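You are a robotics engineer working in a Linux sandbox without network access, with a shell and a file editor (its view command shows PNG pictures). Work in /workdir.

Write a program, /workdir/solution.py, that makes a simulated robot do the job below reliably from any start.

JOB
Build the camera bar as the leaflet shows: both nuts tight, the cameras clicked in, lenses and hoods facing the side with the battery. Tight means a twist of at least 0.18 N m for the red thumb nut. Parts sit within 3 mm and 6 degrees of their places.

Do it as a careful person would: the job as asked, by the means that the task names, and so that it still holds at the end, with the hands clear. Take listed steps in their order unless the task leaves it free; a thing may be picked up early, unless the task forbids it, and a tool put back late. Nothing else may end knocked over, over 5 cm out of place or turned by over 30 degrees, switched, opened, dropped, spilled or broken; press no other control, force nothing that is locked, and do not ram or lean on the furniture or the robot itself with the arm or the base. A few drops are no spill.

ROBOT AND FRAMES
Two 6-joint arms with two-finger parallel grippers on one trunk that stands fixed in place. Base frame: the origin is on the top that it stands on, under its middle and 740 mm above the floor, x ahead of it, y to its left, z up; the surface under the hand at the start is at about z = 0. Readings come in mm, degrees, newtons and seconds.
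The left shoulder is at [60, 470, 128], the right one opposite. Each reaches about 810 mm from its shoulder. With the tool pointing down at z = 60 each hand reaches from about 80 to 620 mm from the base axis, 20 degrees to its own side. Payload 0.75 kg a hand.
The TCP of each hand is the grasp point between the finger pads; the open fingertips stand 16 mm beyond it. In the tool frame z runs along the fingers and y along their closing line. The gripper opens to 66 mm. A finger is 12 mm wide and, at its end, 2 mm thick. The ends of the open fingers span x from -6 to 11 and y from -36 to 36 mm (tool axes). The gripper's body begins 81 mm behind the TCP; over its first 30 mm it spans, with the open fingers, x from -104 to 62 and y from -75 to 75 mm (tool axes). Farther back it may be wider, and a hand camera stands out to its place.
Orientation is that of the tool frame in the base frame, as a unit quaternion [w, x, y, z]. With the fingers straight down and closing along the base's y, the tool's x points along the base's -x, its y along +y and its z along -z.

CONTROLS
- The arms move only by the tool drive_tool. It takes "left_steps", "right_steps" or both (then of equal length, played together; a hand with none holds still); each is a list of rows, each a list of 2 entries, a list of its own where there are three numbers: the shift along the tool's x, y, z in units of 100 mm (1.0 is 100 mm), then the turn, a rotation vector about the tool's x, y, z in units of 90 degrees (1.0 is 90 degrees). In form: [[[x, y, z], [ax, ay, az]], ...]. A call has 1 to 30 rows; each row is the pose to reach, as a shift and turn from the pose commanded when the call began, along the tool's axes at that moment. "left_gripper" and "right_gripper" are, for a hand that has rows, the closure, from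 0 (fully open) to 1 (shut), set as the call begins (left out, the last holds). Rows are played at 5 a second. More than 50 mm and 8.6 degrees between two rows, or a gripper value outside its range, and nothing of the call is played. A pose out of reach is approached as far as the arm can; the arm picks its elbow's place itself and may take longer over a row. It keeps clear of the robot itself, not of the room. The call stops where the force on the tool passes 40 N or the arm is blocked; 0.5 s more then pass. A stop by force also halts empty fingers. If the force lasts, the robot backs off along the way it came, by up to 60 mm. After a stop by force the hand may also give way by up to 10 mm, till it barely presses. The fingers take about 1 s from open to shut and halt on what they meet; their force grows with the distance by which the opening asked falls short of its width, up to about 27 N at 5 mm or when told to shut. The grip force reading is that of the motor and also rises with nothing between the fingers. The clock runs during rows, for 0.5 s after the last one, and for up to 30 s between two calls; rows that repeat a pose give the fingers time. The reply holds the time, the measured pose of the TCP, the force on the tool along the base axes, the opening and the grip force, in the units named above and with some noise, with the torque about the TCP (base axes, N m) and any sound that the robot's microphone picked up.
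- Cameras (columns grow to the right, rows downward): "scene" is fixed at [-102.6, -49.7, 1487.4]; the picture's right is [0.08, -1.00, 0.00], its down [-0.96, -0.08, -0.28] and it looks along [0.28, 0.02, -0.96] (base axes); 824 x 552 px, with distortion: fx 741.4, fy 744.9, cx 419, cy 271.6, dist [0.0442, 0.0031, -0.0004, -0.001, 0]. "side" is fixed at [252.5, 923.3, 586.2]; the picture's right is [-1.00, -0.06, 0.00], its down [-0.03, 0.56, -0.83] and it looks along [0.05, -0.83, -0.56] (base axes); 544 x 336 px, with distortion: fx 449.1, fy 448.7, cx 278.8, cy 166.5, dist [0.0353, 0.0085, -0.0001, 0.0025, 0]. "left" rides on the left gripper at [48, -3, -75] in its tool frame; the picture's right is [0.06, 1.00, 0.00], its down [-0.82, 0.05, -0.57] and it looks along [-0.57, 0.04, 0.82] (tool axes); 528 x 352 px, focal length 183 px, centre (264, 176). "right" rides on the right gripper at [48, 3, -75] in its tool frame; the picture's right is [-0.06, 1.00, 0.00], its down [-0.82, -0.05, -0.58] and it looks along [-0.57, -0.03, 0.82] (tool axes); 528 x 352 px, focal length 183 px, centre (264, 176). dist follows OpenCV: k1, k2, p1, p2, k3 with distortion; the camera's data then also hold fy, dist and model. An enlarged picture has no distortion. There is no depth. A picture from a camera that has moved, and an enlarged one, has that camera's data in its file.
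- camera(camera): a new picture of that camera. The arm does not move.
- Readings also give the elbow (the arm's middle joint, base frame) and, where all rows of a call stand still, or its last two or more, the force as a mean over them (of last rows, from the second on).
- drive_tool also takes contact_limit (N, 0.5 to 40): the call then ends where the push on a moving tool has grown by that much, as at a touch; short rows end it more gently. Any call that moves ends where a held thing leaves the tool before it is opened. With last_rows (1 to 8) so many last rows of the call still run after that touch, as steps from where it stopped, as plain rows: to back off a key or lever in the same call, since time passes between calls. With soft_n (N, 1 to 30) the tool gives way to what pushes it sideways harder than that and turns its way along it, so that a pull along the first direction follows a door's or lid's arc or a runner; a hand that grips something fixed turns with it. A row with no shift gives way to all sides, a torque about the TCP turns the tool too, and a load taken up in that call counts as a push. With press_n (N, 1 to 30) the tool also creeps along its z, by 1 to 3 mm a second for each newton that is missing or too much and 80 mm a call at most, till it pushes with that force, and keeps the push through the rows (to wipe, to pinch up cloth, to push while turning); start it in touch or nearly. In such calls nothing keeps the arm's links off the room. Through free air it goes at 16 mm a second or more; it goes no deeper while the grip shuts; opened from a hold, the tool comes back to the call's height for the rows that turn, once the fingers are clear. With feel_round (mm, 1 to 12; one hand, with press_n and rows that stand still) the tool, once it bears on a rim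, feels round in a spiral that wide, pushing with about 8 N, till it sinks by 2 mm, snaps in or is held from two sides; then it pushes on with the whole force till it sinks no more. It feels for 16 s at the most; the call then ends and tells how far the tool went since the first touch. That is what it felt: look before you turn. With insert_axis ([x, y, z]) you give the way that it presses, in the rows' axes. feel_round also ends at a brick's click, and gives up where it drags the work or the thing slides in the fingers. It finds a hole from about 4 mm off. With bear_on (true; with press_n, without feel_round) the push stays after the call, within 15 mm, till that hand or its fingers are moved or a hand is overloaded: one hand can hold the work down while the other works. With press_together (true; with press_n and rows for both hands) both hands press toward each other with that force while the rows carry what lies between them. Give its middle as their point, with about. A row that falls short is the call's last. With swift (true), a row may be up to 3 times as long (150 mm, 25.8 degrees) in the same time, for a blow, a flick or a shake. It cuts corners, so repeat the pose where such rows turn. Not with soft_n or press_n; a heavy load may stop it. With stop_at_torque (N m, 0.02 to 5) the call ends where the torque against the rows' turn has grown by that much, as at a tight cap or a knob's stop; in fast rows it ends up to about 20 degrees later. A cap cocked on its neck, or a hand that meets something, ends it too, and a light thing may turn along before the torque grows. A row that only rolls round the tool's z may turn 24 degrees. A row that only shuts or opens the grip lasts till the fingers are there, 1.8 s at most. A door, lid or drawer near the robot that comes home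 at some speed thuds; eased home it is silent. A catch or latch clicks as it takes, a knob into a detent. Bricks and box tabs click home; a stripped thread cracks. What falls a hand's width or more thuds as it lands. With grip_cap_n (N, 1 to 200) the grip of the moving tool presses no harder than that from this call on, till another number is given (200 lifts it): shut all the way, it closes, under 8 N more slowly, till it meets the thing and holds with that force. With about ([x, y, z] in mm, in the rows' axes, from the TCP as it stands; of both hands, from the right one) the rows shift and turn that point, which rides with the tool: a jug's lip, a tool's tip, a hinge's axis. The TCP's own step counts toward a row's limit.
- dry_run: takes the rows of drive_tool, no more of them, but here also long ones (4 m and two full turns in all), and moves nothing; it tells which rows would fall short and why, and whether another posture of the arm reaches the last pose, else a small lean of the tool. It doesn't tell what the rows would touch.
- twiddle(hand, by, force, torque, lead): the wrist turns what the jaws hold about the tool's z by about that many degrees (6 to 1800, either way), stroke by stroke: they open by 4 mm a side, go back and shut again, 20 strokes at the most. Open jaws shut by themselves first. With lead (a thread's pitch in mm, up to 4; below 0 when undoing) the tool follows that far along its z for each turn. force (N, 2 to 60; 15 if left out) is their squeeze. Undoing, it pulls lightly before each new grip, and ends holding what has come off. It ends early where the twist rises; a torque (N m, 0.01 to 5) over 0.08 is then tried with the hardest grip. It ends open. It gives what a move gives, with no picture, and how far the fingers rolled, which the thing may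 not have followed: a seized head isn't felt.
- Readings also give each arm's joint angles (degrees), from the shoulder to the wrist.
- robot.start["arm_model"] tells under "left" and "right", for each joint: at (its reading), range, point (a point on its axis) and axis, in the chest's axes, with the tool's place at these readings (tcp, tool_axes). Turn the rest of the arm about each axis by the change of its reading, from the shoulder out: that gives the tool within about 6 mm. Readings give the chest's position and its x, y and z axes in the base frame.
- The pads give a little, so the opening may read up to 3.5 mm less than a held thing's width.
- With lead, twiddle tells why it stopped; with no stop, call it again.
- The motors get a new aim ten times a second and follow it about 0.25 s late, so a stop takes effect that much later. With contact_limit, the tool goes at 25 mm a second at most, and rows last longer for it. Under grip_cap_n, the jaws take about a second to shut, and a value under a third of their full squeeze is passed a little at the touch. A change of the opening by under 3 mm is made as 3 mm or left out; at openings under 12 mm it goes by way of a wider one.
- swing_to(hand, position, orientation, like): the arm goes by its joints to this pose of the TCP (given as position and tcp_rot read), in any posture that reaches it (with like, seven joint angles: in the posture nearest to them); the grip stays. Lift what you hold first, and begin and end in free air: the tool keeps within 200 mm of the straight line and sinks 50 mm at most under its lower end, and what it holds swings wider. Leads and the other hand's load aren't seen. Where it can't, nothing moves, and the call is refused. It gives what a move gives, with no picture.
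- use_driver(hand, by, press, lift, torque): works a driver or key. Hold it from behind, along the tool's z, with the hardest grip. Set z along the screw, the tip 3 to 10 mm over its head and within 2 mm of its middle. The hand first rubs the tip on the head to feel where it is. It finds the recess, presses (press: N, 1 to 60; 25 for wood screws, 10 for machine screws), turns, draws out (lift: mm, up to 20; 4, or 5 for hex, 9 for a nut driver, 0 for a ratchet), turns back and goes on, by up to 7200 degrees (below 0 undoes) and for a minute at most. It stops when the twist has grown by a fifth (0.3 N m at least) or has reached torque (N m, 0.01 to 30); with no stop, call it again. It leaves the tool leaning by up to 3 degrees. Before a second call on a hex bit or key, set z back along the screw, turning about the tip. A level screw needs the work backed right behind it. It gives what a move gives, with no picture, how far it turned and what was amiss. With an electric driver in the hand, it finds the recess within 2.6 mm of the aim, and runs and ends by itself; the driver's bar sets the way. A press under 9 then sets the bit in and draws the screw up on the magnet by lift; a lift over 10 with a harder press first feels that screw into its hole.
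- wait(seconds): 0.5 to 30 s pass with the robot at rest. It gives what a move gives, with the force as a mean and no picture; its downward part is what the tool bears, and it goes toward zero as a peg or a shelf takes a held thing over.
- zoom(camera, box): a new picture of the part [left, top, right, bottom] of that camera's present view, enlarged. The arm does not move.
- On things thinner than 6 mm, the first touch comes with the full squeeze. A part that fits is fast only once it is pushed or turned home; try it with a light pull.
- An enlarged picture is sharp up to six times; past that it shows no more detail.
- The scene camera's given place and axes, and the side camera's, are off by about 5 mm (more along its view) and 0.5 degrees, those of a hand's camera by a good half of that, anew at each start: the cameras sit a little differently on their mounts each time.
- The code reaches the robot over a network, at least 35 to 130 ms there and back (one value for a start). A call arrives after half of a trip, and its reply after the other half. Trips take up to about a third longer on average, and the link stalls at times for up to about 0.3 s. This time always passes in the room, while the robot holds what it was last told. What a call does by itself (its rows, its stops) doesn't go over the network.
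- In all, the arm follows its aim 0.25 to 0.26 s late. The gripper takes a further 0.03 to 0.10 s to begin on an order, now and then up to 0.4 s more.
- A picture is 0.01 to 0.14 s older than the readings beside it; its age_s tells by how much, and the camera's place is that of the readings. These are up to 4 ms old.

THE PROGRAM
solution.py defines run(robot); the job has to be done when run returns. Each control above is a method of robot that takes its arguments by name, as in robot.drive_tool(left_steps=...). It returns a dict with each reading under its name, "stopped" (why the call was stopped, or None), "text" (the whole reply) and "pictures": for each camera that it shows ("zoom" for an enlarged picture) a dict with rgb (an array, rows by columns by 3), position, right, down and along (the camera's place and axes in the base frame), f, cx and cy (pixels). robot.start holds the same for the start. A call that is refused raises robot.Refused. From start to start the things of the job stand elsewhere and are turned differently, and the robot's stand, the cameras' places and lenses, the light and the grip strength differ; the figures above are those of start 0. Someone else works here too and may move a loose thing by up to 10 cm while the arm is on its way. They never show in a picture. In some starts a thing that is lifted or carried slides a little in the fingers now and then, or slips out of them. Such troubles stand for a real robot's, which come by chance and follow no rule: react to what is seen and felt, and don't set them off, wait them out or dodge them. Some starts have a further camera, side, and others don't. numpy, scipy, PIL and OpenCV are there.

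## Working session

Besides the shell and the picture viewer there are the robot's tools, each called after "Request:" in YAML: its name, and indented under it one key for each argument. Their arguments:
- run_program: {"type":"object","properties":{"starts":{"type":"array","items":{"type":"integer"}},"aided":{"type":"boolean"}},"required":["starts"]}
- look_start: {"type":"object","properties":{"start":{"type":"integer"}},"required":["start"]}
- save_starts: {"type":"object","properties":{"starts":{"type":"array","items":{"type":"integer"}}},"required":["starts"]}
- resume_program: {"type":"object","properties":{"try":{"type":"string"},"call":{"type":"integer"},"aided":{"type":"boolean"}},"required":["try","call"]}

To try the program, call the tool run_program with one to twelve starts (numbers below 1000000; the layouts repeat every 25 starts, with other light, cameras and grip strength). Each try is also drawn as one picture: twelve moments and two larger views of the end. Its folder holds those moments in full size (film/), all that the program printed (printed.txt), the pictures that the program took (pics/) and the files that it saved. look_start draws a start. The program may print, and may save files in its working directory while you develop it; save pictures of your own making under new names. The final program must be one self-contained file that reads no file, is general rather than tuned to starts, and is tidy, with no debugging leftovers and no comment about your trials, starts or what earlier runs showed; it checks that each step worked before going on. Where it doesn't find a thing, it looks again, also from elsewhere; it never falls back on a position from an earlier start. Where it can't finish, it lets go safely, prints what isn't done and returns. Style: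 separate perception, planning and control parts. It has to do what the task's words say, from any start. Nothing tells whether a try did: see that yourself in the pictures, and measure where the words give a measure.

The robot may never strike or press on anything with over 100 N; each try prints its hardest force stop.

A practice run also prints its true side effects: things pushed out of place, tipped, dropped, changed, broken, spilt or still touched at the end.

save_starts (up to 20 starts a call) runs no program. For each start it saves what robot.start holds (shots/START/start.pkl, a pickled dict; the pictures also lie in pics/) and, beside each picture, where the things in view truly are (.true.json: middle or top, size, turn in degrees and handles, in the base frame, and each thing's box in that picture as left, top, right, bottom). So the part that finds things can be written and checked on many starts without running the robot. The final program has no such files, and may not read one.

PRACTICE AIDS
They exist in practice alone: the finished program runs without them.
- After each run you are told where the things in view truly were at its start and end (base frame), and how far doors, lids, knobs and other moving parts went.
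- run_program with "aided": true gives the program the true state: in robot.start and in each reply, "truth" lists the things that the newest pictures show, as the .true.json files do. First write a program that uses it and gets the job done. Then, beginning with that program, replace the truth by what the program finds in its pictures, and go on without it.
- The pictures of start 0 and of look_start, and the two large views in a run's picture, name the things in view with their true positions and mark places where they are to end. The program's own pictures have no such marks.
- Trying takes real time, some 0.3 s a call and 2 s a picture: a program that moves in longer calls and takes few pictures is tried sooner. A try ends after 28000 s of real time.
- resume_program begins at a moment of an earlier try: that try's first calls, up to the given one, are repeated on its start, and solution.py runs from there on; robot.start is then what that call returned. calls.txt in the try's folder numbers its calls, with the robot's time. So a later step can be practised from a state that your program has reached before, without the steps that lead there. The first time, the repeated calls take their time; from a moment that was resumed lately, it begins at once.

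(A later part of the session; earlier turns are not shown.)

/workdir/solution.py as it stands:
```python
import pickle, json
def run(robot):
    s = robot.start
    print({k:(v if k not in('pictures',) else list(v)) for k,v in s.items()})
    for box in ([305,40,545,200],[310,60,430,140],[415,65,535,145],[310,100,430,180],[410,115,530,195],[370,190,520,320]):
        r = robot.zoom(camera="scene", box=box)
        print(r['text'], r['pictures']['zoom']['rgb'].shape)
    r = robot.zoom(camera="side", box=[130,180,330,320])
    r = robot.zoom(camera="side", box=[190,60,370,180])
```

View /workdir/pics/m1.png

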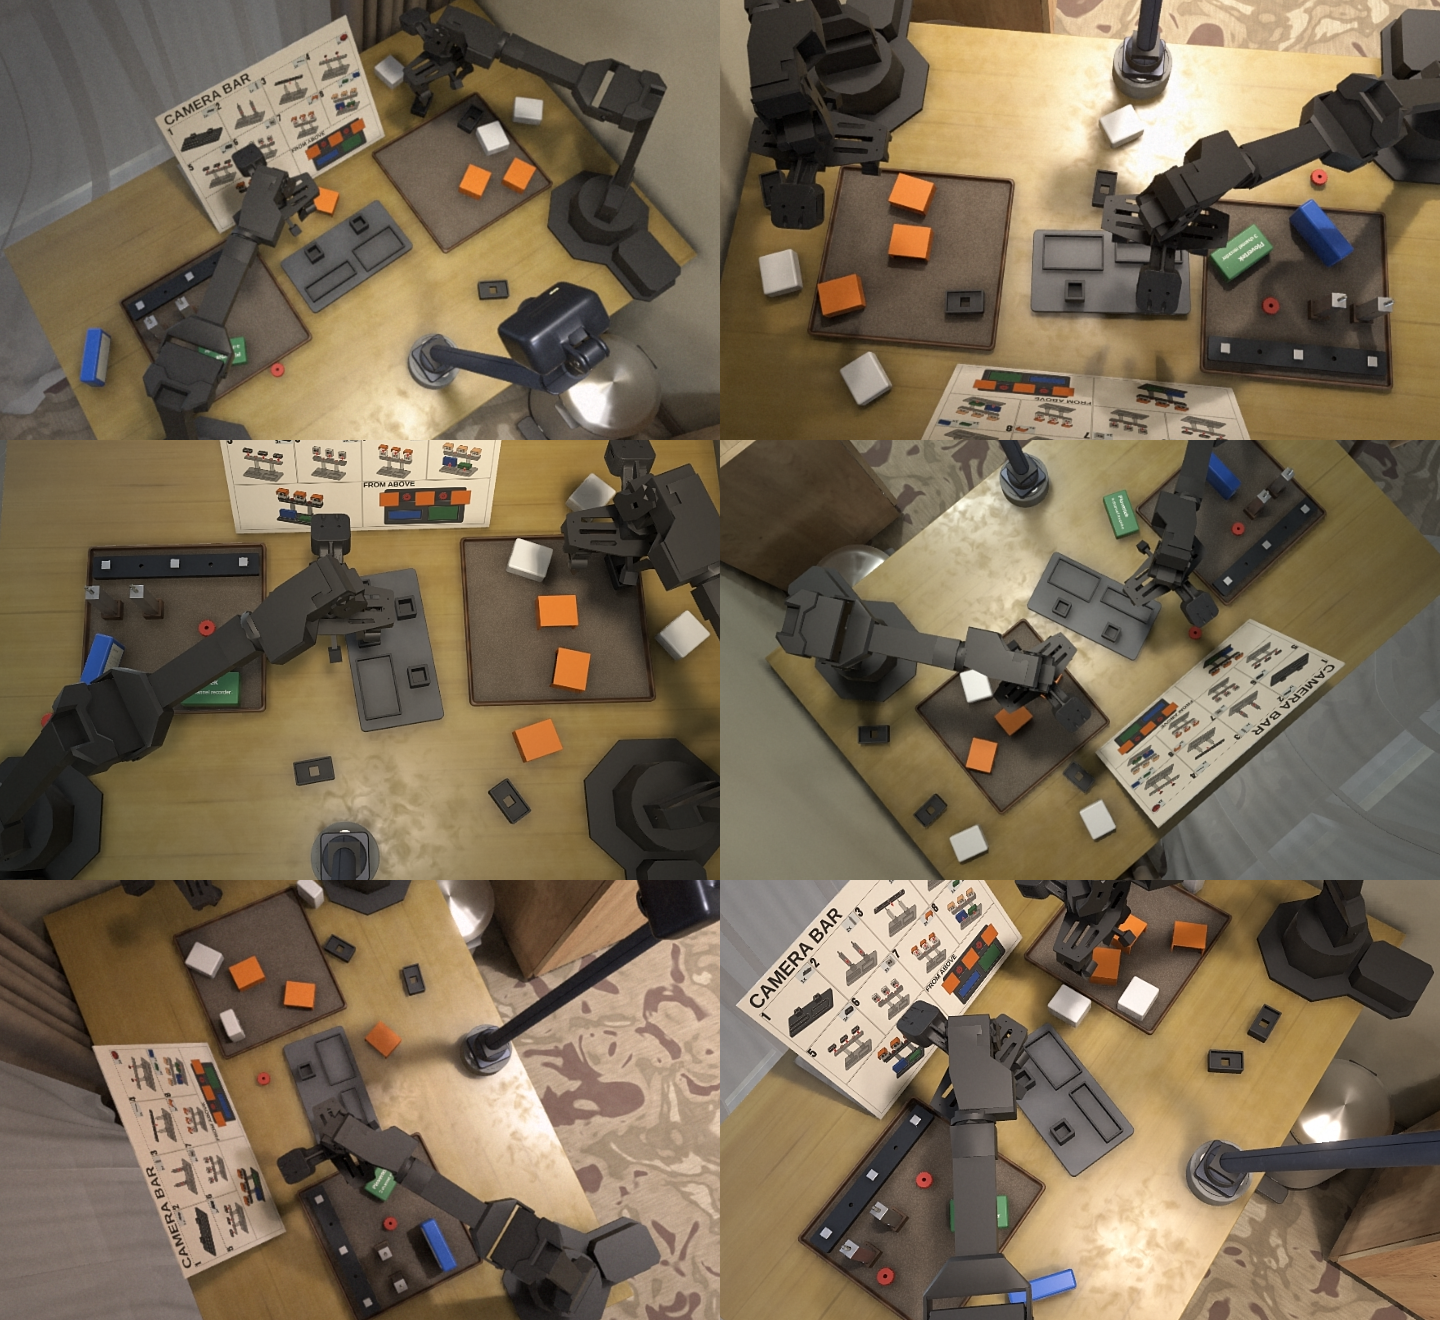

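View /workdir/pics/m2.png

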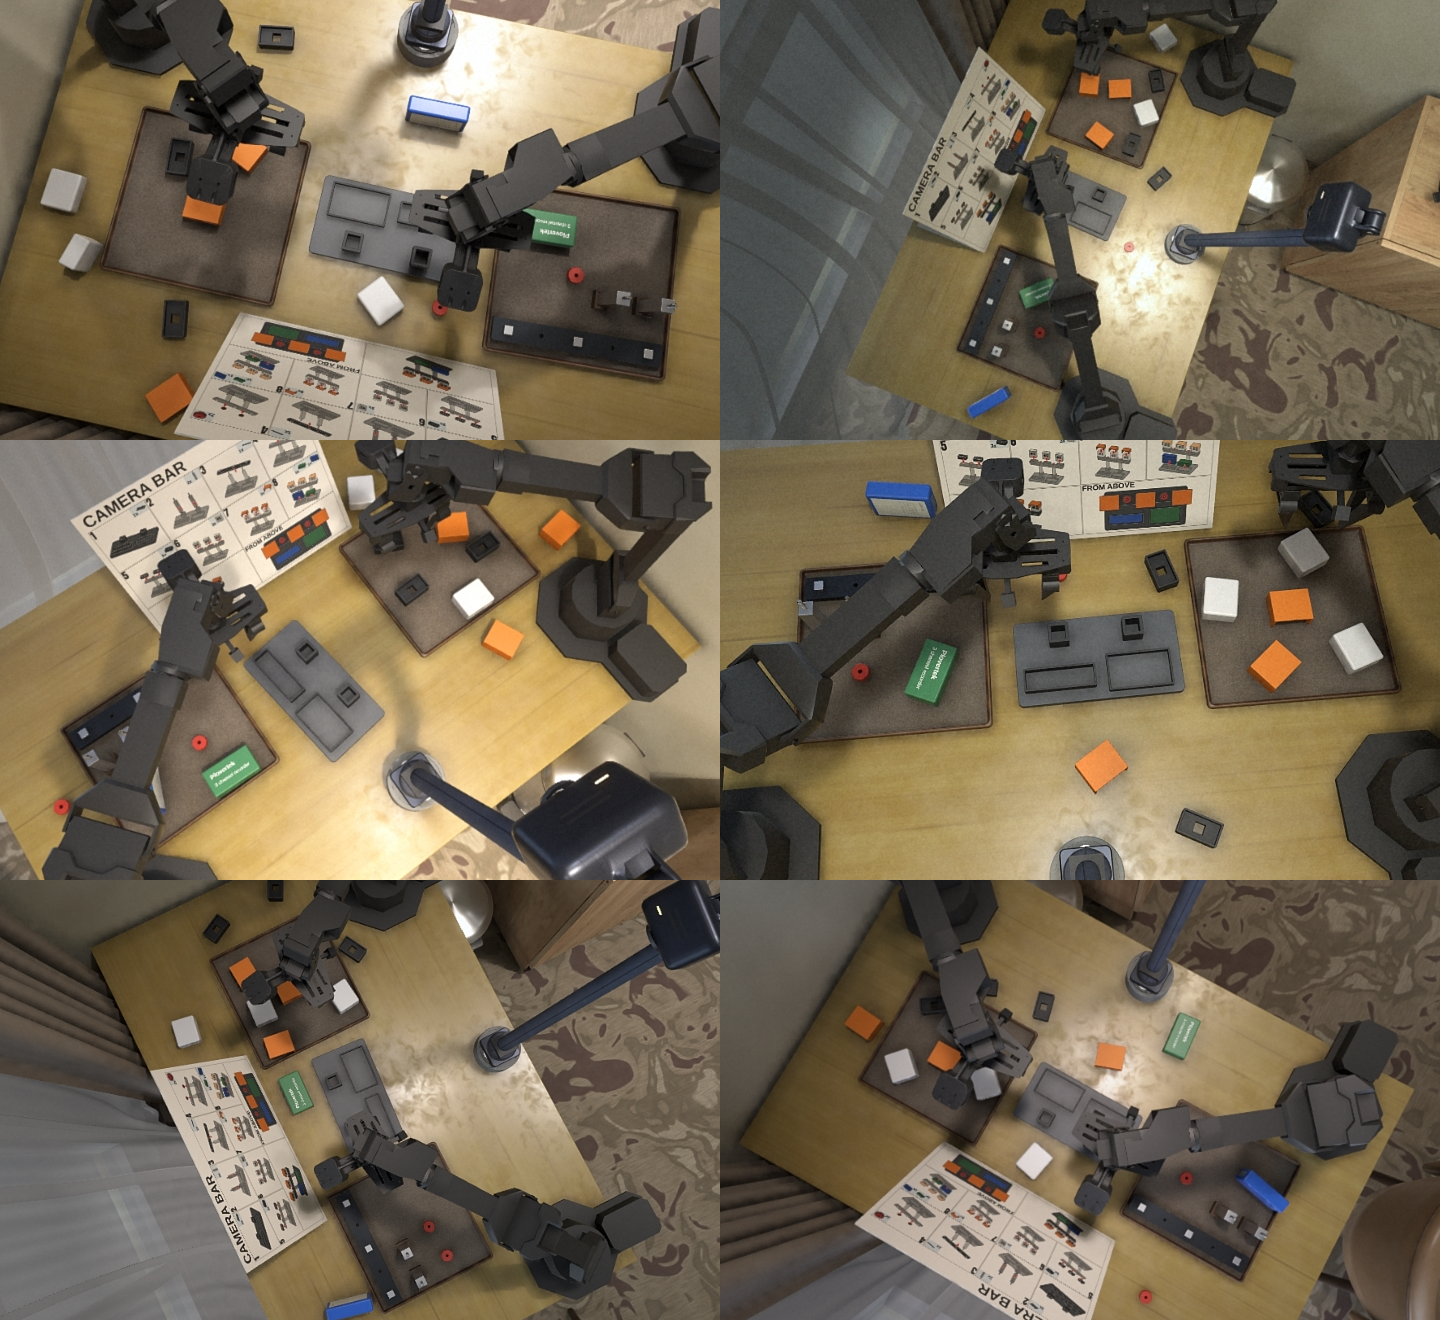

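```bash
cd /workdir; python3 - <<'EOF'
import json, glob
short={'camera bar foot':'foot','upright':'up','camera rail':'rail','camera cradle':'cr','sun hood':'hood','bar battery':'bat','green recorder':'rec','red thumb nut':'nut','bar camera':'cam'}
for i in range(13):
    seen={}
    for f in glob.glob(f'shots/{i}/pics/*.true.json'):
        for t in json.load(open(f))['things']:
            seen[(t['name'],tuple(t['centre']))]=t
    out=[]
    for k in sorted(seen):
        t=seen[k]
        out.append('%s(%d,%d,%d|%d%s)'%(short.get(t['name'],t['name']),*t['centre'],t['yaw'],'' if not t['tilt'] else ' t%d'%t['tilt']))
        ex=set(t)-{'name','centre','size','yaw','tilt','foot_top_z','box'}
        if ex: print(ex)
    print(i,' '.join(out))
EOF
```

```text
0 bat(294,369,36|-87) cam(187,-322,14|164 t90) cam(580,-296,14|-4 t90) foot(366,-39,20|3) cr(155,-170,10|-108) cr(178,39,10|30) cr(261,-346,14|-54) rail(462,315,15|-90) rec(54,295,14|-101) nut(240,237,12|-105) nut(352,271,12|79) hood(365,-295,18|-90) hood(397,-213,18|68) hood(443,-368,18|163) up(390,350,67|-90) up(390,415,67|-90)
1 bat(362,540,32|-123) cam(329,-392,18|-103 t90) cam(595,-303,14|100 t90) foot(280,21,20|-88) cr(54,-187,10|61) cr(396,-383,14|-68) cr(491,-317,10|124) rail(412,315,15|-90) rec(238,335,18|66) nut(155,262,8|159) nut(337,296,12|94) hood(225,-384,18|116) hood(265,-296,18|121) hood(408,0,14|-140) up(340,350,67|-90) up(340,415,67|-90)
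2 bat(273,296,36|129) cam(109,-27,14|-149 t90) cam(404,-543,14|111 t90) foot(356,-27,20|-86) cr(220,-47,10|176) cr(268,-583,10|21) cr(425,-250,14|96) rail(462,265,15|-90) rec(311,176,18|-50) nut(169,304,8|71) nut(390,225,12|-90) hood(259,-357,18|-102) hood(339,-347,18|88) hood(432,-441,18|-69) up(390,300,67|-90) up(390,365,67|-90)
3 bat(287,370,36|-106) cam(454,-309,18|-21 t90) cam(560,-419,14|-134 t90) foot(316,-76,20|-172) cr(73,-250,10|-146) cr(126,46,10|-82) cr(435,-457,14|-168) rail(462,265,15|-90) rec(256,204,18|-92) nut(214,452,8|-39) nut(355,213,12|-161) hood(163,-299,14|107) hood(271,-358,18|166) hood(365,-345,18|-90) up(390,300,67|-90) up(390,365,67|-90)
4 bat(251,308,36|92) cam(260,-345,18|66 t90) cam(491,-555,14|164 t90) foot(291,-58,20|-157) cr(201,-566,10|52) cr(391,-574,10|-86) cr(534,-306,10|9) rail(426,292,15|-88) rec(182,108,14|-22) nut(363,273,12|2) nut(467,63,8|-68) hood(342,-235,18|-72) hood(358,-329,18|-91) hood(375,-426,18|-54) up(350,389,67|-88) up(353,324,67|-88)
5 bat(253,312,36|2) cam(455,-253,35|-90) cam(456,-410,18|40 t90) foot(321,-50,20|-93) cr(71,-199,10|81) cr(186,-323,10|-54) cr(396,-550,10|-53) rail(428,249,15|-88) rec(290,150,18|-145) nut(321,239,12|109) nut(440,-132,8|23) hood(183,-107,14|115) hood(304,-261,18|150) hood(385,-347,18|3) up(352,346,67|-88) up(354,281,67|-88)
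6 bat(133,305,32|-40) cam(276,-193,18|-177 t90) cam(370,-114,14|91 t90) foot(289,34,20|-19) cr(66,-280,10|92) cr(87,-180,10|31) cr(442,-388,14|81) rail(462,315,15|-90) rec(282,269,18|-141) nut(346,425,12|64) nut(390,275,12|-90) hood(264,-349,18|-155) hood(360,-215,18|116) hood(365,-295,18|-90) up(390,350,67|-90) up(390,415,67|-90)
7 bat(135,43,32|1) cam(390,-526,14|88 t90) cam(452,17,14|139 t90) foot(335,10,20|-90) cr(56,-250,10|99) cr(294,-357,14|5) cr(550,-298,10|11) rail(447,335,15|-87) rec(279,255,18|-87) nut(344,316,12|-132) nut(441,113,8|5) hood(260,-255,18|-115) hood(365,-295,18|-90) hood(669,-272,14|136) up(370,431,67|-87) up(373,366,67|-87)
8 bat(318,536,32|-40) cam(214,-296,18|40 t90) cam(423,-516,14|-32 t90) foot(309,-8,20|177) cr(119,-143,10|63) cr(219,-395,14|-59) cr(220,-203,14|-90) rail(412,315,15|-90) rec(304,251,18|43) nut(131,57,8|-166) nut(266,342,12|36) hood(303,-332,18|-157) hood(308,-192,18|163) hood(385,-317,18|105) up(340,350,67|-90) up(340,415,67|-90)
9 bat(264,377,36|-111) cam(516,-257,14|60 t90) cam(537,-347,14|118 t90) foot(243,49,20|-173) cr(281,-380,14|89) cr(291,-214,14|92) cr(398,-236,14|-115) rail(412,315,15|-90) rec(203,250,18|-92) nut(280,270,12|17) nut(326,519,8|-85) hood(111,-291,14|24) hood(220,-524,14|99) hood(348,-355,18|59) up(340,350,67|-90) up(340,415,67|-90)
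10 bat(596,244,32|171) cam(388,-241,18|-102 t90) cam(455,-383,18|114 t90) foot(313,-44,20|-89) cr(50,-163,10|-118) cr(448,-158,10|16) cr(534,-422,10|28) rail(462,265,15|-90) rec(308,205,18|157) nut(319,312,12|21) nut(457,4,8|40) hood(147,-34,14|-58) hood(273,-306,18|-51) hood(365,-345,18|-90) up(390,300,67|-90) up(390,365,67|-90)
11 bat(555,356,32|-103) cam(259,-270,18|-173 t90) cam(439,-324,18|177 t90) foot(333,-44,20|-94) cr(188,-360,10|119) cr(284,-573,10|63) cr(450,-547,10|28) rail(462,265,15|-90) rec(454,-119,14|-92) nut(313,358,12|135) nut(320,284,12|6) hood(365,-345,18|-90) hood(437,-417,18|-85) hood(439,-234,18|173) up(390,300,67|-90) up(390,365,67|-90)
12 bat(284,414,36|168) cam(370,-195,18|-44 t90) cam(462,-24,14|78 t90) foot(335,10,20|-90) cr(165,-170,10|14) cr(190,-305,10|-66) cr(278,-377,14|-54) rail(436,330,15|-90) rec(78,122,14|5) nut(338,273,12|171) nut(592,314,8|133) hood(191,10,14|-71) hood(365,-295,18|-90) hood(385,-486,14|-95) up(363,364,67|-90) up(363,429,67|-90)
```

Request:
look_start:
  start: 5

```text
time: 0.0
left_position: [344.7, 82.9, 215.0]
left_tcp_rot: [-0.003, 0.001, 1.0, 0.004]
left_wrist_force: [-0.5, -0.2, -0.4]
left_ft_torque: [-0.01, -0.02, -0.02]
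left_width: 66.1
left_finger_force: 0.0
left_joint angles: [53.7, 26.2, 0.0, 55.4, 0.1, 99.1, 53.5]
left_elbow: [170.0, 320.0, 371.1]
right_position: [395.7, -469.5, 210.4]
right_tcp_rot: [-0.004, 0.001, 1.0, -0.001]
right_wrist_force: [-0.3, 0.7, 0.4]
right_ft_torque: [-0.04, -0.04, 0.0]
right_width: 66.1
right_finger_force: 0.1
right_joint angles: [0.1, -4.1, 0.0, 98.1, -0.1, 86.4, 0.2]
right_elbow: [97.9, -469.9, 431.9]
chest position: [-0.1, 0.0, 128.0]
chest axes: [[1.0, 0.0, 0.0], [0.0, 1.0, 0.0], [0.0, 0.0, 1.0]]
pictures: runs/003_start5/pics/000_scene.png, runs/003_start5/pics/000_right.png, runs/003_start5/pics/000_left.png, runs/003_start5/pics/000_side.png
```

View /workdir/runs/003_start5/pics/000_side.png

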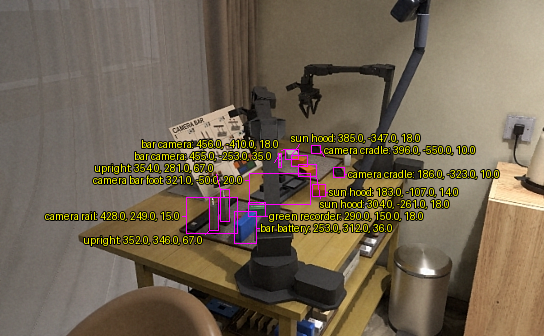

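View /workdir/runs/001_start0/film.png

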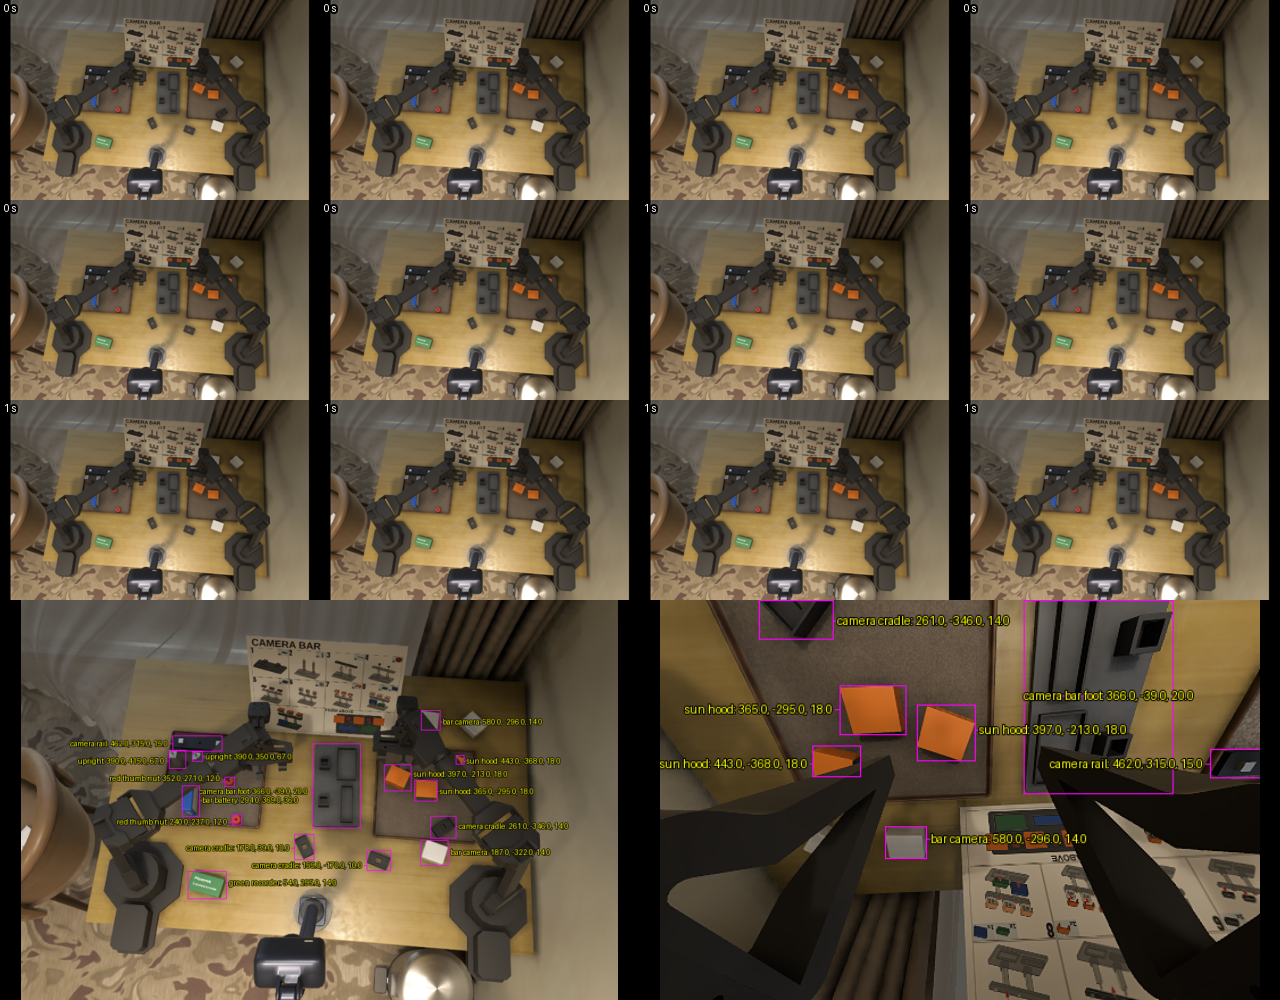

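```bash
mkdir -p /workdir/dev; cd /workdir; cat > dev/explib.py <<'EOF'
import numpy as np, pickle, time, os
from scipy.spatial.transform import Rotation as Rot
def pose(r, h):
    q = r[h+'_tcp_rot']; T=np.eye(4); T[:3,:3]=Rot.from_quat([q[1],q[2],q[3],q[0]]).as_matrix(); T[:3,3]=r[h+'_position']; return T
def down(p, yaw=0, tilt=0):
    T=np.eye(4); T[:3,:3]=(Rot.from_euler('z',yaw,degrees=True)*Rot.from_euler('y',180-tilt,degrees=True)).as_matrix(); T[:3,3]=p; return T
class Rec:
    def __init__(s, robot):
        s.r=robot; s.log=[]; s.last=robot.start; s.cmd={h:pose(robot.start,h) for h in('left','right')}
    def call(s, name, **k):
        t=time.time(); r=getattr(s.r,name)(**k)
        d={a:b for a,b in r.items() if a!='pictures'}
        d['pictures']={c:{a:b for a,b in p.items() if a!='rgb'} for c,p in r.get('pictures',{}).items()}
        s.log.append((name,k,d,time.time()-t,{h:s.cmd[h].copy() for h in s.cmd}))
        if 'left_position' in r: s.last=r
        return r
    def save(s): pickle.dump(s.log,open('log.pkl','wb'))
    def rows(s,D,step=40,ang=7,hold=0):
        v=Rot.from_matrix(D[:3,:3]).as_rotvec(degrees=True); t=D[:3,3]
        n=int(max(1,np.ceil(np.linalg.norm(t)/step),np.ceil(np.linalg.norm(v)/ang)))
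        R=[[list(t*(i/n)/100),list(v*(i/n)/90)] for i in range(1,n+1)]
        return R+[R[-1]]*hold
    def go(s,h,T,grip=None,hold=0,step=40,show=True,**k):
        D=np.linalg.inv(s.cmd[h])@T
        kw={h+'_steps':s.rows(D,step=step,hold=hold)}
        if grip is not None: kw[h+'_gripper']=grip
        s.cmd[h]=T.copy()
        r=s.call('drive_tool',**kw,**k)
        M=pose(r,h)
        if show: print(h,'t',r['time'],'err',np.round(M[:3,3]-T[:3,3],1),np.round(Rot.from_matrix(M[:3,:3]@T[:3,:3].T).as_rotvec(degrees=True),1),'F',r[h+'_wrist_force'],'w',r[h+'_width'],r['stopped'],list(r['pictures']),'%.1fs'%s.log[-1][3])
        return r
EOF
cat > dev/e1.py <<'EOF'
def run(robot):
    print(os.getcwd(), os.listdir('.'))
    R=Rec(robot)
    r=R.go('right',down([300,-250,150],0)); print(r['text']); print([k for k in r])
    r=R.call('wait',seconds=1); print(r['text'][:50], pose(r,'right')[:3,3])
    for d in [1,2,3,4,5,6,5,4,3,2,1,0,-1,-2]:
        R.go('right',down([300+d,-250,150],0))
    for d in [2,4,6,8,6,4,2,0]:
        R.go('right',down([298,-250+d,150],0))
    for d in [2,4,6,8,6,4,2,0]:
        R.go('right',down([298,-250,150+d],0))
    R.go('right',down([200,-322,90],0))
    r=R.call('camera',camera='right'); print(r['text'], R.log[-1][3], [k for k in r])
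    r=R.call('zoom',camera='right',box=[176,20,352,137]); print(r['text'], R.log[-1][3],{k:v for k,v in r['pictures']['zoom'].items() if k!='rgb'}, r['pictures']['zoom']['rgb'].shape)
    R.save()
EOF
cat dev/explib.py dev/e1.py > solution.py
```

```text
(no output)
```

Request:
run_program:
  starts: [0]

```text
start 0: the program ran to its end; ended at 30 s after 35 calls; force stops 0; side effects: none; picture: runs/004_start0/film.png
truly, at the start (base frame, mm): camera bar foot middle [366.0, -39.0, 20.0], turned 3.0 degrees; upright middle [390.0, 415.0, 67.0], turned -90.0 degrees; upright middle [390.0, 350.0, 67.0], turned -90.0 degrees; camera rail middle [462.0, 315.0, 15.0], turned -90.0 degrees; camera cradle middle [155.0, -170.0, 10.0], turned -108.0 degrees; sun hood middle [443.0, -368.0, 18.0], turned 163.0 degrees; camera cradle middle [178.0, 39.0, 10.0], turned 30.0 degrees; sun hood middle [365.0, -295.0, 18.0], turned -90.0 degrees; camera cradle middle [261.0, -346.0, 14.0], turned -54.0 degrees; sun hood middle [397.0, -213.0, 18.0], turned 68.0 degrees; bar battery middle [294.0, 369.0, 36.0], turned -87.0 degrees; green recorder middle [54.0, 295.0, 14.0], turned -101.0 degrees; red thumb nut middle [352.0, 271.0, 12.0], turned 79.0 degrees; red thumb nut middle [240.0, 237.0, 12.0], turned -105.0 degrees; bar camera middle [580.0, -296.0, 14.0], turned -4.0 degrees; bar camera middle [187.0, -322.0, 14.0], turned 164.0 degrees
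truly, at the end (base frame, mm): camera bar foot middle [366.0, -39.0, 20.0], turned 3.0 degrees; upright middle [390.0, 415.0, 67.0], turned -90.0 degrees; upright middle [390.0, 350.0, 67.0], turned -90.0 degrees; camera rail middle [462.0, 315.0, 15.0], turned -90.0 degrees; camera cradle middle [155.0, -170.0, 10.0], turned -108.0 degrees; sun hood middle [443.0, -368.0, 18.0], turned 163.0 degrees; camera cradle middle [178.0, 39.0, 10.0], turned 30.0 degrees; sun hood middle [365.0, -295.0, 18.0], turned -90.0 degrees; camera cradle middle [261.0, -346.0, 14.0], turned -54.0 degrees; sun hood middle [397.0, -213.0, 18.0], turned 68.0 degrees; bar battery middle [294.0, 369.0, 36.0], turned -87.0 degrees; green recorder middle [54.0, 295.0, 14.0], turned -101.0 degrees; red thumb nut middle [352.0, 271.0, 12.0], turned 79.0 degrees; red thumb nut middle [240.0, 237.0, 12.0], turned -105.0 degrees; bar camera middle [580.0, -296.0, 14.0], turned -4.0 degrees; bar camera middle [187.0, -322.0, 14.0], turned 164.0 degrees
3  0.5 -0. ] F [2.2, 0.3, -0.9] w 65.9 None [] 0.5s
right t 10.4 err [ 1.2 -0.1 -2.8] [-0.2  0.5  0.1] F [3.1, 1.9, -1.1] w 65.9 None [] 0.5s
right t 11.2 err [ 2.1 -0.1 -2.8] [-0.2  0.5  0.1] F [6.3, 4.2, 1.1] w 65.9 None [] 0.8s
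right t 12.1 err [ 2.7  0.8 -2.8] [-0.2  0.5  0.1] F [4.2, 3.2, 1.8] w 65.9 None [] 0.6s
right t 12.9 err [ 2.9  0.9 -2.7] [-0.2  0.5  0.1] F [5.9, 5.2, 0.3] w 65.9 None [] 0.5s
right t 13.8 err [ 2.8  1.2 -3.5] [-0.3  0.6  0.2] F [7.0, 5.1, 0.8] w 65.9 None [] 0.5s
right t 14.6 err [ 2.6  1.5 -3.2] [-0.3  0.6  0.2] F [4.9, 5.0, 1.7] w 65.9 None [] 0.5s
right t 15.5 err [ 2.  -0.1 -3.5] [-0.3  0.6  0.2] F [4.7, 4.5, -0.3] w 65.9 None [] 0.6s
right t 16.4 err [ 0.6 -0.3 -3.4] [-0.3  0.6  0.2] F [1.1, 0.8, -2.0] w 65.9 None [] 0.8s
right t 17.2 err [-0.1 -1.3 -3.2] [-0.3  0.5  0.1] F [1.3, -0.3, -0.9] w 65.9 None [] 0.5s
right t 18.0 err [-1.2 -2.1 -3. ] [-0.3  0.5  0.1] F [-1.7, -2.1, -2.6] w 65.9 None [] 0.5s
right t 18.9 err [-1.1  0.1 -2.8] [-0.2  0.5  0.1] F [1.4, 1.1, -0.6] w 65.9 None [] 0.5s
right t 19.7 err [-0.4  1.7 -2.5] [-0.2  0.5 -0. ] F [2.3, 2.2, 0.0] w 65.9 None [] 0.6s
right t 20.6 err [ 0.8  2.2 -2.5] [-0.2  0.5  0.1] F [5.0, 4.5, 0.8] w 65.9 None [] 0.5s
right t 21.4 err [ 0.9  2.4 -3.2] [-0.3  0.6  0.1] F [5.2, 5.2, 0.9] w 65.9 None [] 0.8s
right t 22.2 err [ 0.8  2.3 -4.7] [-0.2  0.5  0.1] F [4.3, 4.5, -1.3] w 65.9 None [] 0.5s
right t 23.1 err [ 0.2  1.2 -6. ] [-0.3  0.7  0.1] F [2.6, 3.2, -2.6] w 65.9 None [] 0.5s
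right t 23.9 err [-0.8  0.6 -8. ] [-0.6  0.9  0.1] F [0.3, 1.2, -3.9] w 65.9 None [] 0.5s
right t 24.7 err [-1.5 -0.3 -9. ] [-0.7  1.   0.1] F [0.4, 0.5, -4.8] w 65.9 None [] 0.6s
right t 25.6 err [-1.2 -0.5 -6.5] [-0.7  1.   0.1] F [2.1, 1.7, -1.7] w 65.9 None [] 0.6s
right t 26.4 err [-0.5  0.4 -4.4] [-0.5  0.8  0.1] F [4.2, 3.2, 0.9] w 65.9 None [] 0.6s
right t 27.2 err [ 0.5  1.2 -2.4] [-0.3  0.6  0.1] F [5.4, 4.5, 1.6] w 65.9 None [] 0.8s
right t 28.1 err [ 0.2  0.9 -1.8] [-0.2  0.5  0.1] F [5.3, 4.5, 2.7] w 65.9 None [] 0.5s
right t 29.5 err [1.6 3.8 1.7] [-0.   0.2  0.1] F [4.5, 4.4, 0.9] w 65.9 None [] 0.9s
taken 0.39771008491516113 ['stopped', 'text', 'taken', 'pictures']
3.00 times; it has an f, cx and cy of its own 0.31127047538757324 {'position': array([ 152.6, -317.1,  166.7]), 'right': array([ 5.670e-02,  9.984e-01, -2.000e-04]), 'down': array([ 0.8184, -0.0463,  0.5728]), 'along': array([ 0.5719, -0.0326, -0.8197]), 'f': 548.2, 'cx': 264.0, 'cy': 468.5, 'age_s': 0.083} (352, 528, 3)
```

```bash
cd /workdir; ls runs; cat runs/*4_start0/printed.txt | cut -c1-400 | head -70; ls runs/*4_start0 runs/*4_start0/pics | head -30
```

```text
001_start0
003_start5
004_start0
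/workdir/runs/004_start0 ['.link', 'solution.py', 'printed.txt', 'pics']
right t 1.2 err [ 3.5  3.4 -2.4] [-0.3  0.6 -0. ] F [5.4, 5.6, 1.8] w 65.9 None [] 0.8s
time: 1.2
left_position: [324.2, 143.2, 259.2]
left_tcp_rot: [-0.004, 0.001, 1.0, 0.003]
left_wrist_force: [0.4, -0.6, -0.8]
left_ft_torque: [-0.02, -0.09, 0.0]
left_width: 65.9
left_finger_force: 0.0
left_joint angles: [51.0, 13.3, 0.0, 66.5, 0.2, 100.8, 50.9]
left_elbow: [139.9, 371.1, 405.8]
right_position: [303.5, -246.6, 147.6]
right_tcp_rot: [-0.005, 0.0, 1.0, -0.003]
right_wrist_force: [5.4, 5.6, 1.8]
right_ft_torque: [-0.11, 0.09, -0.01]
right_width: 65.9
right_finger_force: 0.0
right_joint angles: [42.4, -2.8, 0.0, 108.9, 0.1, 74.7, 42.3]
right_elbow: [93.0, -439.9, 431.1]
right joints allow a turn about the tool's z of: [130.0, -210.0]
chest position: [0.1, -0.1, 127.9]
chest axes: [[1.0, 0.0, 0.0], [0.0, 1.0, 0.0], [0.0, 0.0, 1.0]]
['stopped', 'text', 'time', 'left_position', 'left_tcp_rot', 'left_wrist_force', 'left_ft_torque', 'left_width', 'left_finger_force', 'left_joint angles', 'left_elbow', 'right_position', 'right_tcp_rot', 'right_wrist_force', 'right_ft_torque', 'right_width', 'right_finger_force', 'right_joint angles', 'right_elbow', "right joints allow a turn about the tool's z of", 'chest position', 'chest axes',
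time: 2.8
left_position: [324.2, 143.3, 259.1]
lef [ 302.6 -248.   146.7]
right t 3.7 err [ 1.6  1.8 -3.3] [-0.3  0.6  0.1] F [3.2, 3.6, 0.0] w 65.9 None [] 0.5s
right t 4.5 err [ 0.7  1.6 -3.3] [-0.3  0.6  0.1] F [3.6, 3.8, 0.4] w 65.9 None [] 0.5s
right t 5.3 err [ 0.2  1.1 -3.4] [-0.3  0.6  0.1] F [2.9, 1.7, 0.0] w 65.9 None [] 0.5s
right t 6.2 err [-0.4  0.6 -3.3] [-0.3  0.6  0.1] F [2.3, 3.5, -0.1] w 65.9 None [] 0.8s
right t 7.0 err [-1.1  0.1 -3.3] [-0.3  0.6  0.1] F [1.6, 1.5, -0.9] w 65.9 None [] 0.5s
right t 7.9 err [-1.6 -0.4 -3.1] [-0.3  0.5 -0. ] F [0.4, -0.1, -2.2] w 65.9 None [] 0.5s
right t 8.7 err [-0.7 -0.3 -3. ] [-0.3  0.5 -0. ] F [2.4, 1.1, -1.0] w 65.9 None [] 0.5s
right t 9.6 err [ 0.3 -0.3 -2.9] [-0.3  0.5 -0. ] F [2.2, 0.3, -0.9] w 65.9 None [] 0.5s
right t 10.4 err [ 1.2 -0.1 -2.8] [-0.2  0.5  0.1] F [3.1, 1.9, -1.1] w 65.9 None [] 0.5s
right t 11.2 err [ 2.1 -0.1 -2.8] [-0.2  0.5  0.1] F [6.3, 4.2, 1.1] w 65.9 None [] 0.8s
right t 12.1 err [ 2.7  0.8 -2.8] [-0.2  0.5  0.1] F [4.2, 3.2, 1.8] w 65.9 None [] 0.6s
right t 12.9 err [ 2.9  0.9 -2.7] [-0.2  0.5  0.1] F [5.9, 5.2, 0.3] w 65.9 None [] 0.5s
right t 13.8 err [ 2.8  1.2 -3.5] [-0.3  0.6  0.2] F [7.0, 5.1, 0.8] w 65.9 None [] 0.5s
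right t 14.6 err [ 2.6  1.5 -3.2] [-0.3  0.6  0.2] F [4.9, 5.0, 1.7] w 65.9 None [] 0.5s
right t 15.5 err [ 2.  -0.1 -3.5] [-0.3  0.6  0.2] F [4.7, 4.5, -0.3] w 65.9 None [] 0.6s
right t 16.4 err [ 0.6 -0.3 -3.4] [-0.3  0.6  0.2] F [1.1, 0.8, -2.0] w 65.9 None [] 0.8s
right t 17.2 err [-0.1 -1.3 -3.2] [-0.3  0.5  0.1] F [1.3, -0.3, -0.9] w 65.9 None [] 0.5s
right t 18.0 err [-1.2 -2.1 -3. ] [-0.3  0.5  0.1] F [-1.7, -2.1, -2.6] w 65.9 None [] 0.5s
right t 18.9 err [-1.1  0.1 -2.8] [-0.2  0.5  0.1] F [1.4, 1.1, -0.6] w 65.9 None [] 0.5s
right t 19.7 err [-0.4  1.7 -2.5] [-0.2  0.5 -0. ] F [2.3, 2.2, 0.0] w 65.9 None [] 0.6s
right t 20.6 err [ 0.8  2.2 -2.5] [-0.2  0.5  0.1] F [5.0, 4.5, 0.8] w 65.9 None [] 0.5s
right t 21.4 err [ 0.9  2.4 -3.2] [-0.3  0.6  0.1] F [5.2, 5.2, 0.9] w 65.9 None [] 0.8s
right t 22.2 err [ 0.8  2.3 -4.7] [-0.2  0.5  0.1] F [4.3, 4.5, -1.3] w 65.9 None [] 0.5s
right t 23.1 err [ 0.2  1.2 -6. ] [-0.3  0.7  0.1] F [2.6, 3.2, -2.6] w 65.9 None [] 0.5s
right t 23.9 err [-0.8  0.6 -8. ] [-0.6  0.9  0.1] F [0.3, 1.2, -3.9] w 65.9 None [] 0.5s
right t 24.7 err [-1.5 -0.3 -9. ] [-0.7  1.   0.1] F [0.4, 0.5, -4.8] w 65.9 None [] 0.6s
right t 25.6 err [-1.2 -0.5 -6.5] [-0.7  1.   0.1] F [2.1, 1.7, -1.7] w 65.9 None [] 0.6s
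right t 26.4 err [-0.5  0.4 -4.4] [-0.5  0.8  0.1] F [4.2, 3.2, 0.9] w 65.9 None [] 0.6s
right t 27.2 err [ 0.5  1.2 -2.4] [-0.3  0.6  0.1] F [5.4, 4.5, 1.6] w 65.9 None [] 0.8s
right t 28.1 err [ 0.2  0.9 -1.8] [-0.2  0.5  0.1] F [5.3, 4.5, 2.7] w 65.9 None [] 0.5s
right t 29.5 err [1.6 3.8 1.7] [-0.   0.2  0.1] F [4.5, 4.4, 0.9] w 65.9 None [] 0.9s
taken 0.39771008491516113 ['stopped', 'text', 'taken', 'pictures']
3.00 times; it has an f, cx and cy of its own 0.31127047538757324 {'position': array([ 152.6, -317.1,  166.7]), 'right': array([ 5.670e-02,  9.984e-01, -2.000e-04]), 'down': array([ 0.8184, -0.0463,  0.5728]), 'along': array([ 0.5719, -0.0326, -0.8197]), 'f': 548.2, 'cx': 264.0, 'cy': 468.5, 'age_s': 0.083} (352, 528, 3)
runs/004_start0:
calls.txt
film
film.png
log.pkl
pics
printed.txt
solution.py

runs/004_start0/pics:
000_left.json
000_left.png
000_right.json
000_right.png
000_scene.json
000_scene.png
000_side.json
000_side.png
039_right.json
039_right.png
040_zoom.json
040_zoom.png
```

```bash
cd /workdir; python3 - <<'EOF'
import cv2, numpy as np
a=cv2.imread('runs/004_start0/pics/039_right.png'); b=cv2.imread('runs/004_start0/pics/040_zoom.png')
cv2.imwrite('pics/v.png',np.hstack([a,b]))
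EOF
```

```text
(no output)
```

View /workdir/pics/v.png

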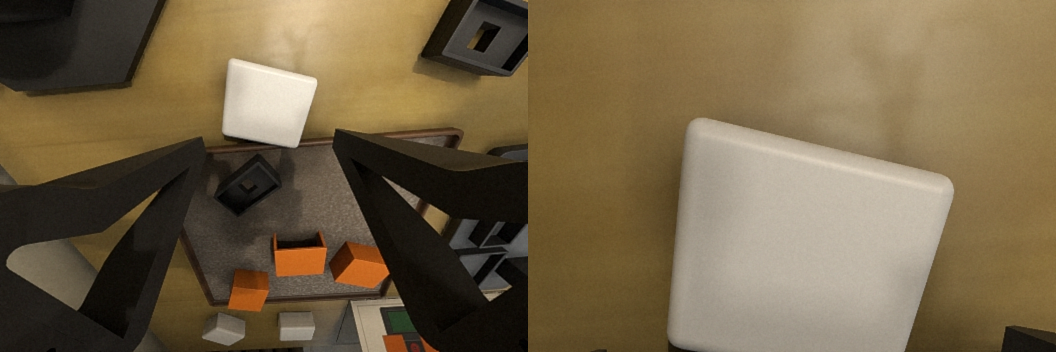

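```bash
cd /workdir; cat >> dev/explib.py <<'EOF'
def rx(a): return Rot.from_euler('x',a,degrees=True).as_matrix()
def ry(a): return Rot.from_euler('y',a,degrees=True).as_matrix()
def rz(a): return Rot.from_euler('z',a,degrees=True).as_matrix()
LT=np.array([[0,0,1.],[0,1,0],[-1,0,0]])
def sh(h): return np.array([60,470. if h=='left' else -470.,128])
def qread(r,h):
    q=np.array(r[h+'_joint angles'])[[0,1,3,4,5,6]]
    if h=='left': q[[0,3,5]]*=-1
    return q
def fk(h,q):
    R=rz(q[0])@ry(q[1]); p=sh(h)+R@[59.55,0,300]; R=R@ry(q[2]-90); p=p+R@[300,0,0]
    R=R@rx(q[3])@ry(q[4])@rx(q[5])@LT; T=np.eye(4); T[:3,:3]=R; T[:3,3]=p+R[:,2]*199.7; return T
def ik(h,T):
    w=T[:3,3]-T[:3,2]*199.7-sh(h); a=np.degrees(np.arctan2(w[1],w[0])); r=np.hypot(w[0],w[1]); d=np.linalg.norm(w); L1=305.85;L2=300
    if d>L1+L2-3: return None
    b=np.degrees(np.arccos((L1*L1+d*d-L2*L2)/(2*L1*d))); e=np.degrees(np.arccos((L1*L1+L2*L2-d*d)/(2*L1*L2)))
    q2=90-np.degrees(np.arctan2(w[2],r))-b-11.227; q3=180-e+11.227
    M=(rz(a)@ry(q2+q3-90)).T@T[:3,:3]@LT.T
    q5=np.degrees(np.arccos(np.clip(M[0,0],-1,1))); q4=np.degrees(np.arctan2(M[1,0],-M[2,0])); q6=np.degrees(np.arctan2(M[0,1],M[0,2]))
    q=np.array([a,q2,q3,q4,q5,q6])
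    if not(-104<q2<70 and 2<q3<178 and abs(q4)<170 and 5<q5<124 and abs(q6)<173): return None
    return q
def goj(R,h,T,grip=None,**k):
    q0=ik(h,R.cmd[h]); q1=ik(h,T)
    if q0 is None: q0=qread(R.last,h)
    assert q1 is not None,('unreachable',T)
    n=1
    while True:
        P=[fk(h,q0+(q1-q0)*i/n) for i in range(n+1)]
        if all(np.linalg.norm(a[:3,3]-b[:3,3])<40 and Rot.from_matrix(a[:3,:3].T@b[:3,:3]).magnitude()<np.radians(7.5) for a,b in zip(P,P[1:])): break
        n+=1
    P=P[1:]+[P[-1]]
    for i in range(0,len(P),18):
        rows=[]
        for p in P[i:i+18]:
            D=np.linalg.inv(R.cmd[h])@p; rows.append([list(D[:3,3]/100),list(Rot.from_matrix(D[:3,:3]).as_rotvec(degrees=True)/90)])
        R.cmd[h]=p
        kw={h+'_steps':rows}
        if grip is not None: kw[h+'_gripper']=grip
        r=R.call('drive_tool',**kw,**k)
        if r['stopped']: print('STOP',r['stopped'])
    return r
def zoom_at(R,h,p,size,name=None):
    c=R.call('camera',camera=h)['pictures'][h]
    d=np.array(p)-c['position']; z=d@c['along']; u=c['cx']+c['f']*(d@c['right'])/z; v=c['cy']+c['f']*(d@c['down'])/z
    H,W=c['rgb'].shape[:2]
    w=min(W,max(W/6,c['f']*size/z*1.5)); hh=w*H/W
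    l=np.clip(u-w/2,0,W-w); t=np.clip(v-hh/2,0,H-hh)
    return R.call('zoom',camera=h,box=[int(l),int(t),int(l+w),int(t+hh)])
EOF
cat > dev/e2.py <<'EOF'
def run(robot):
    R=Rec(robot)
    print(fk('left',qread(robot.start,'left'))-pose(robot.start,'left'), ik('right',pose(robot.start,'right')),qread(robot.start,'right'))
    print(R.call('dry_run',right_steps=[[[0,0,0.1],[0,0,0]]])['text'])
    r=R.call('swing_to',hand='right',position=[300,-250,200],orientation=[0,0,1,0]); print(r['text'][:50],pose(r,'right'))
    R.cmd['right']=down([300,-250,200])
    def view(h,p,d,yaw,tilt,size):
        T=down([0,0,0],yaw,tilt); T[:3,3]=np.array(p)-T[:3,:3]@[12,0,d]
        if ik(h,T) is None: print('skip',p,yaw,tilt); return
        U=R.cmd[h].copy(); U[2,3]=max(U[2,3],150)
        if ik(h,U) is not None: goj(R,h,U)
        U=T.copy(); U[2,3]=max(U[2,3],150)
        if ik(h,U) is not None: goj(R,h,U)
        goj(R,h,T); zoom_at(R,h,p,size); print(len(R.log),p,yaw,tilt)
    view('right',[155,-170,10],60,72,0,90)
    view('right',[155,-170,10],60,-18,25,90)
    view('right',[365,-295,18],70,0,35,90)
    view('right',[365,-295,18],70,90,30,90)
    view('right',[365,-295,18],70,0,0,90)
    view('right',[187,-322,14],70,74,30,90)
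    view('right',[300,-6,30],70,90,10,70)
    view('right',[300,-70,20],90,90,10,140)
    view('right',[420,-70,20],90,90,25,140)
    goj(R,'right',down([300,-300,220],40))
    view('left',[352,271,12],50,-20,0,45)
    view('left',[462,315,20],80,0,0,130)
    view('left',[462,230,20],60,0,0,100)
    view('left',[390,350,110],70,0,30,80)
    view('left',[294,369,40],110,-90,20,130)
    view('left',[294,369,40],110,0,30,130)
    view('left',[294,369,40],110,90,20,130)
    view('left',[54,295,14],90,-90,25,120)
    goj(R,'left',down([300,100,200],-90,0))
    goj(R,'right',down([300,-200,200],90,60))
    zoom_at(R,'right',[300,100,280],250)
    goj(R,'left',down([300,100,200],0,0))
    zoom_at(R,'right',[300,100,280],250)
    R.save()
EOF
cat dev/explib.py dev/e2.py > solution.py
```

```text
(no output)
```

Request:
run_program:
  starts: [0]

```text
start 0: the program ran to its end; ended at 111 s after 96 calls; force stops 0; side effects: none; picture: runs/005_start0/film.png
truly, at the start (base frame, mm): camera bar foot middle [366.0, -39.0, 20.0], turned 3.0 degrees; upright middle [390.0, 415.0, 67.0], turned -90.0 degrees; upright middle [390.0, 350.0, 67.0], turned -90.0 degrees; camera rail middle [462.0, 315.0, 15.0], turned -90.0 degrees; camera cradle middle [155.0, -170.0, 10.0], turned -108.0 degrees; sun hood middle [443.0, -368.0, 18.0], turned 163.0 degrees; camera cradle middle [178.0, 39.0, 10.0], turned 30.0 degrees; sun hood middle [365.0, -295.0, 18.0], turned -90.0 degrees; camera cradle middle [261.0, -346.0, 14.0], turned -54.0 degrees; sun hood middle [397.0, -213.0, 18.0], turned 68.0 degrees; bar battery middle [294.0, 369.0, 36.0], turned -87.0 degrees; green recorder middle [54.0, 295.0, 14.0], turned -101.0 degrees; red thumb nut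 middle [352.0, 271.0, 12.0], turned 79.0 degrees; red thumb nut middle [240.0, 237.0, 12.0], turned -105.0 degrees; bar camera middle [580.0, -296.0, 14.0], turned -4.0 degrees; bar camera middle [187.0, -322.0, 14.0], turned 164.0 degrees
truly, at the end (base frame, mm): camera bar foot middle [366.0, -39.0, 20.0], turned 3.0 degrees; upright middle [390.0, 415.0, 67.0], turned -90.0 degrees; upright middle [390.0, 350.0, 67.0], turned -90.0 degrees; camera rail middle [462.0, 315.0, 15.0], turned -90.0 degrees; camera cradle middle [176.0, -104.0, 10.0], turned -114.0 degrees; sun hood middle [443.0, -368.0, 18.0], turned 163.0 degrees; camera cradle middle [178.0, 39.0, 10.0], turned 30.0 degrees; sun hood middle [365.0, -295.0, 18.0], turned -90.0 degrees; camera cradle middle [261.0, -346.0, 14.0], turned -54.0 degrees; sun hood middle [397.0, -213.0, 18.0], turned 68.0 degrees; bar battery middle [294.0, 369.0, 36.0], turned -87.0 degrees; green recorder middle [54.0, 295.0, 14.0], turned -101.0 degrees; red thumb nut middle [352.0, 271.0, 12.0], turned 79.0 degrees; red thumb nut middle [240.0, 237.0, 12.0], turned -105.0 degrees; bar camera middle [580.0, -296.0, 14.0], turned -4.0 degrees; bar camera middle [187.0, -322.0, 14.0], turned 164.0 degrees
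[[-4.27814246e-07  6.73462758e-05  7.11683929e-05 -2.66461395e-01]
 [ 5.94279845e-05 -6.98979252e-06  1.05155127e-03 -2.17845987e-02]
 [-6.86186386e-05  1.05118834e-03  6.30439803e-06  4.90865808e-01]
 [ 0.00000000e+00  0.00000000e+00  0.00000000e+00  0.00000000e+00]] [42.04152278 12.86198597 75.32867823 -0.19610894 92.44812046 41.91964672] [42.  12.9 75.3 -0.1 92.5 41.9]
every row is in reach
time: 1.5
left_position: [324.2, 143.2, 259.2]
lef [[-9.99756059e-01 -2.24145533e-03 -2.19726606e-02  3.01900000e+02]
 [-1.75757291e-03  9.99756059e-01 -2.20166500e-02 -2.48400000e+02]
 [ 2.20166500e-02 -2.19726606e-02 -9.99516118e-01  1.90600000e+02]
 [ 0.00000000e+00  0.00000000e+00  0.00000000e+00  1.00000000e+00]]
7 [155, -170, 10] 72 0
12 [155, -170, 10] -18 25
17 [365, -295, 18] 0 35
22 [365, -295, 18] 90 30
27 [365, -295, 18] 0 0
32 [187, -322, 14] 74 30
37 [300, -6, 30] 90 10
42 [300, -70, 20] 90 10
47 [420, -70, 20] 90 25
53 [352, 271, 12] -20 0
58 [462, 315, 20] 0 0
63 [462, 230, 20] 0 0
68 [390, 350, 110] 0 30
73 [294, 369, 40] -90 20
78 [294, 369, 40] 0 30
83 [294, 369, 40] 90 20
89 [54, 295, 14] -90 25
```

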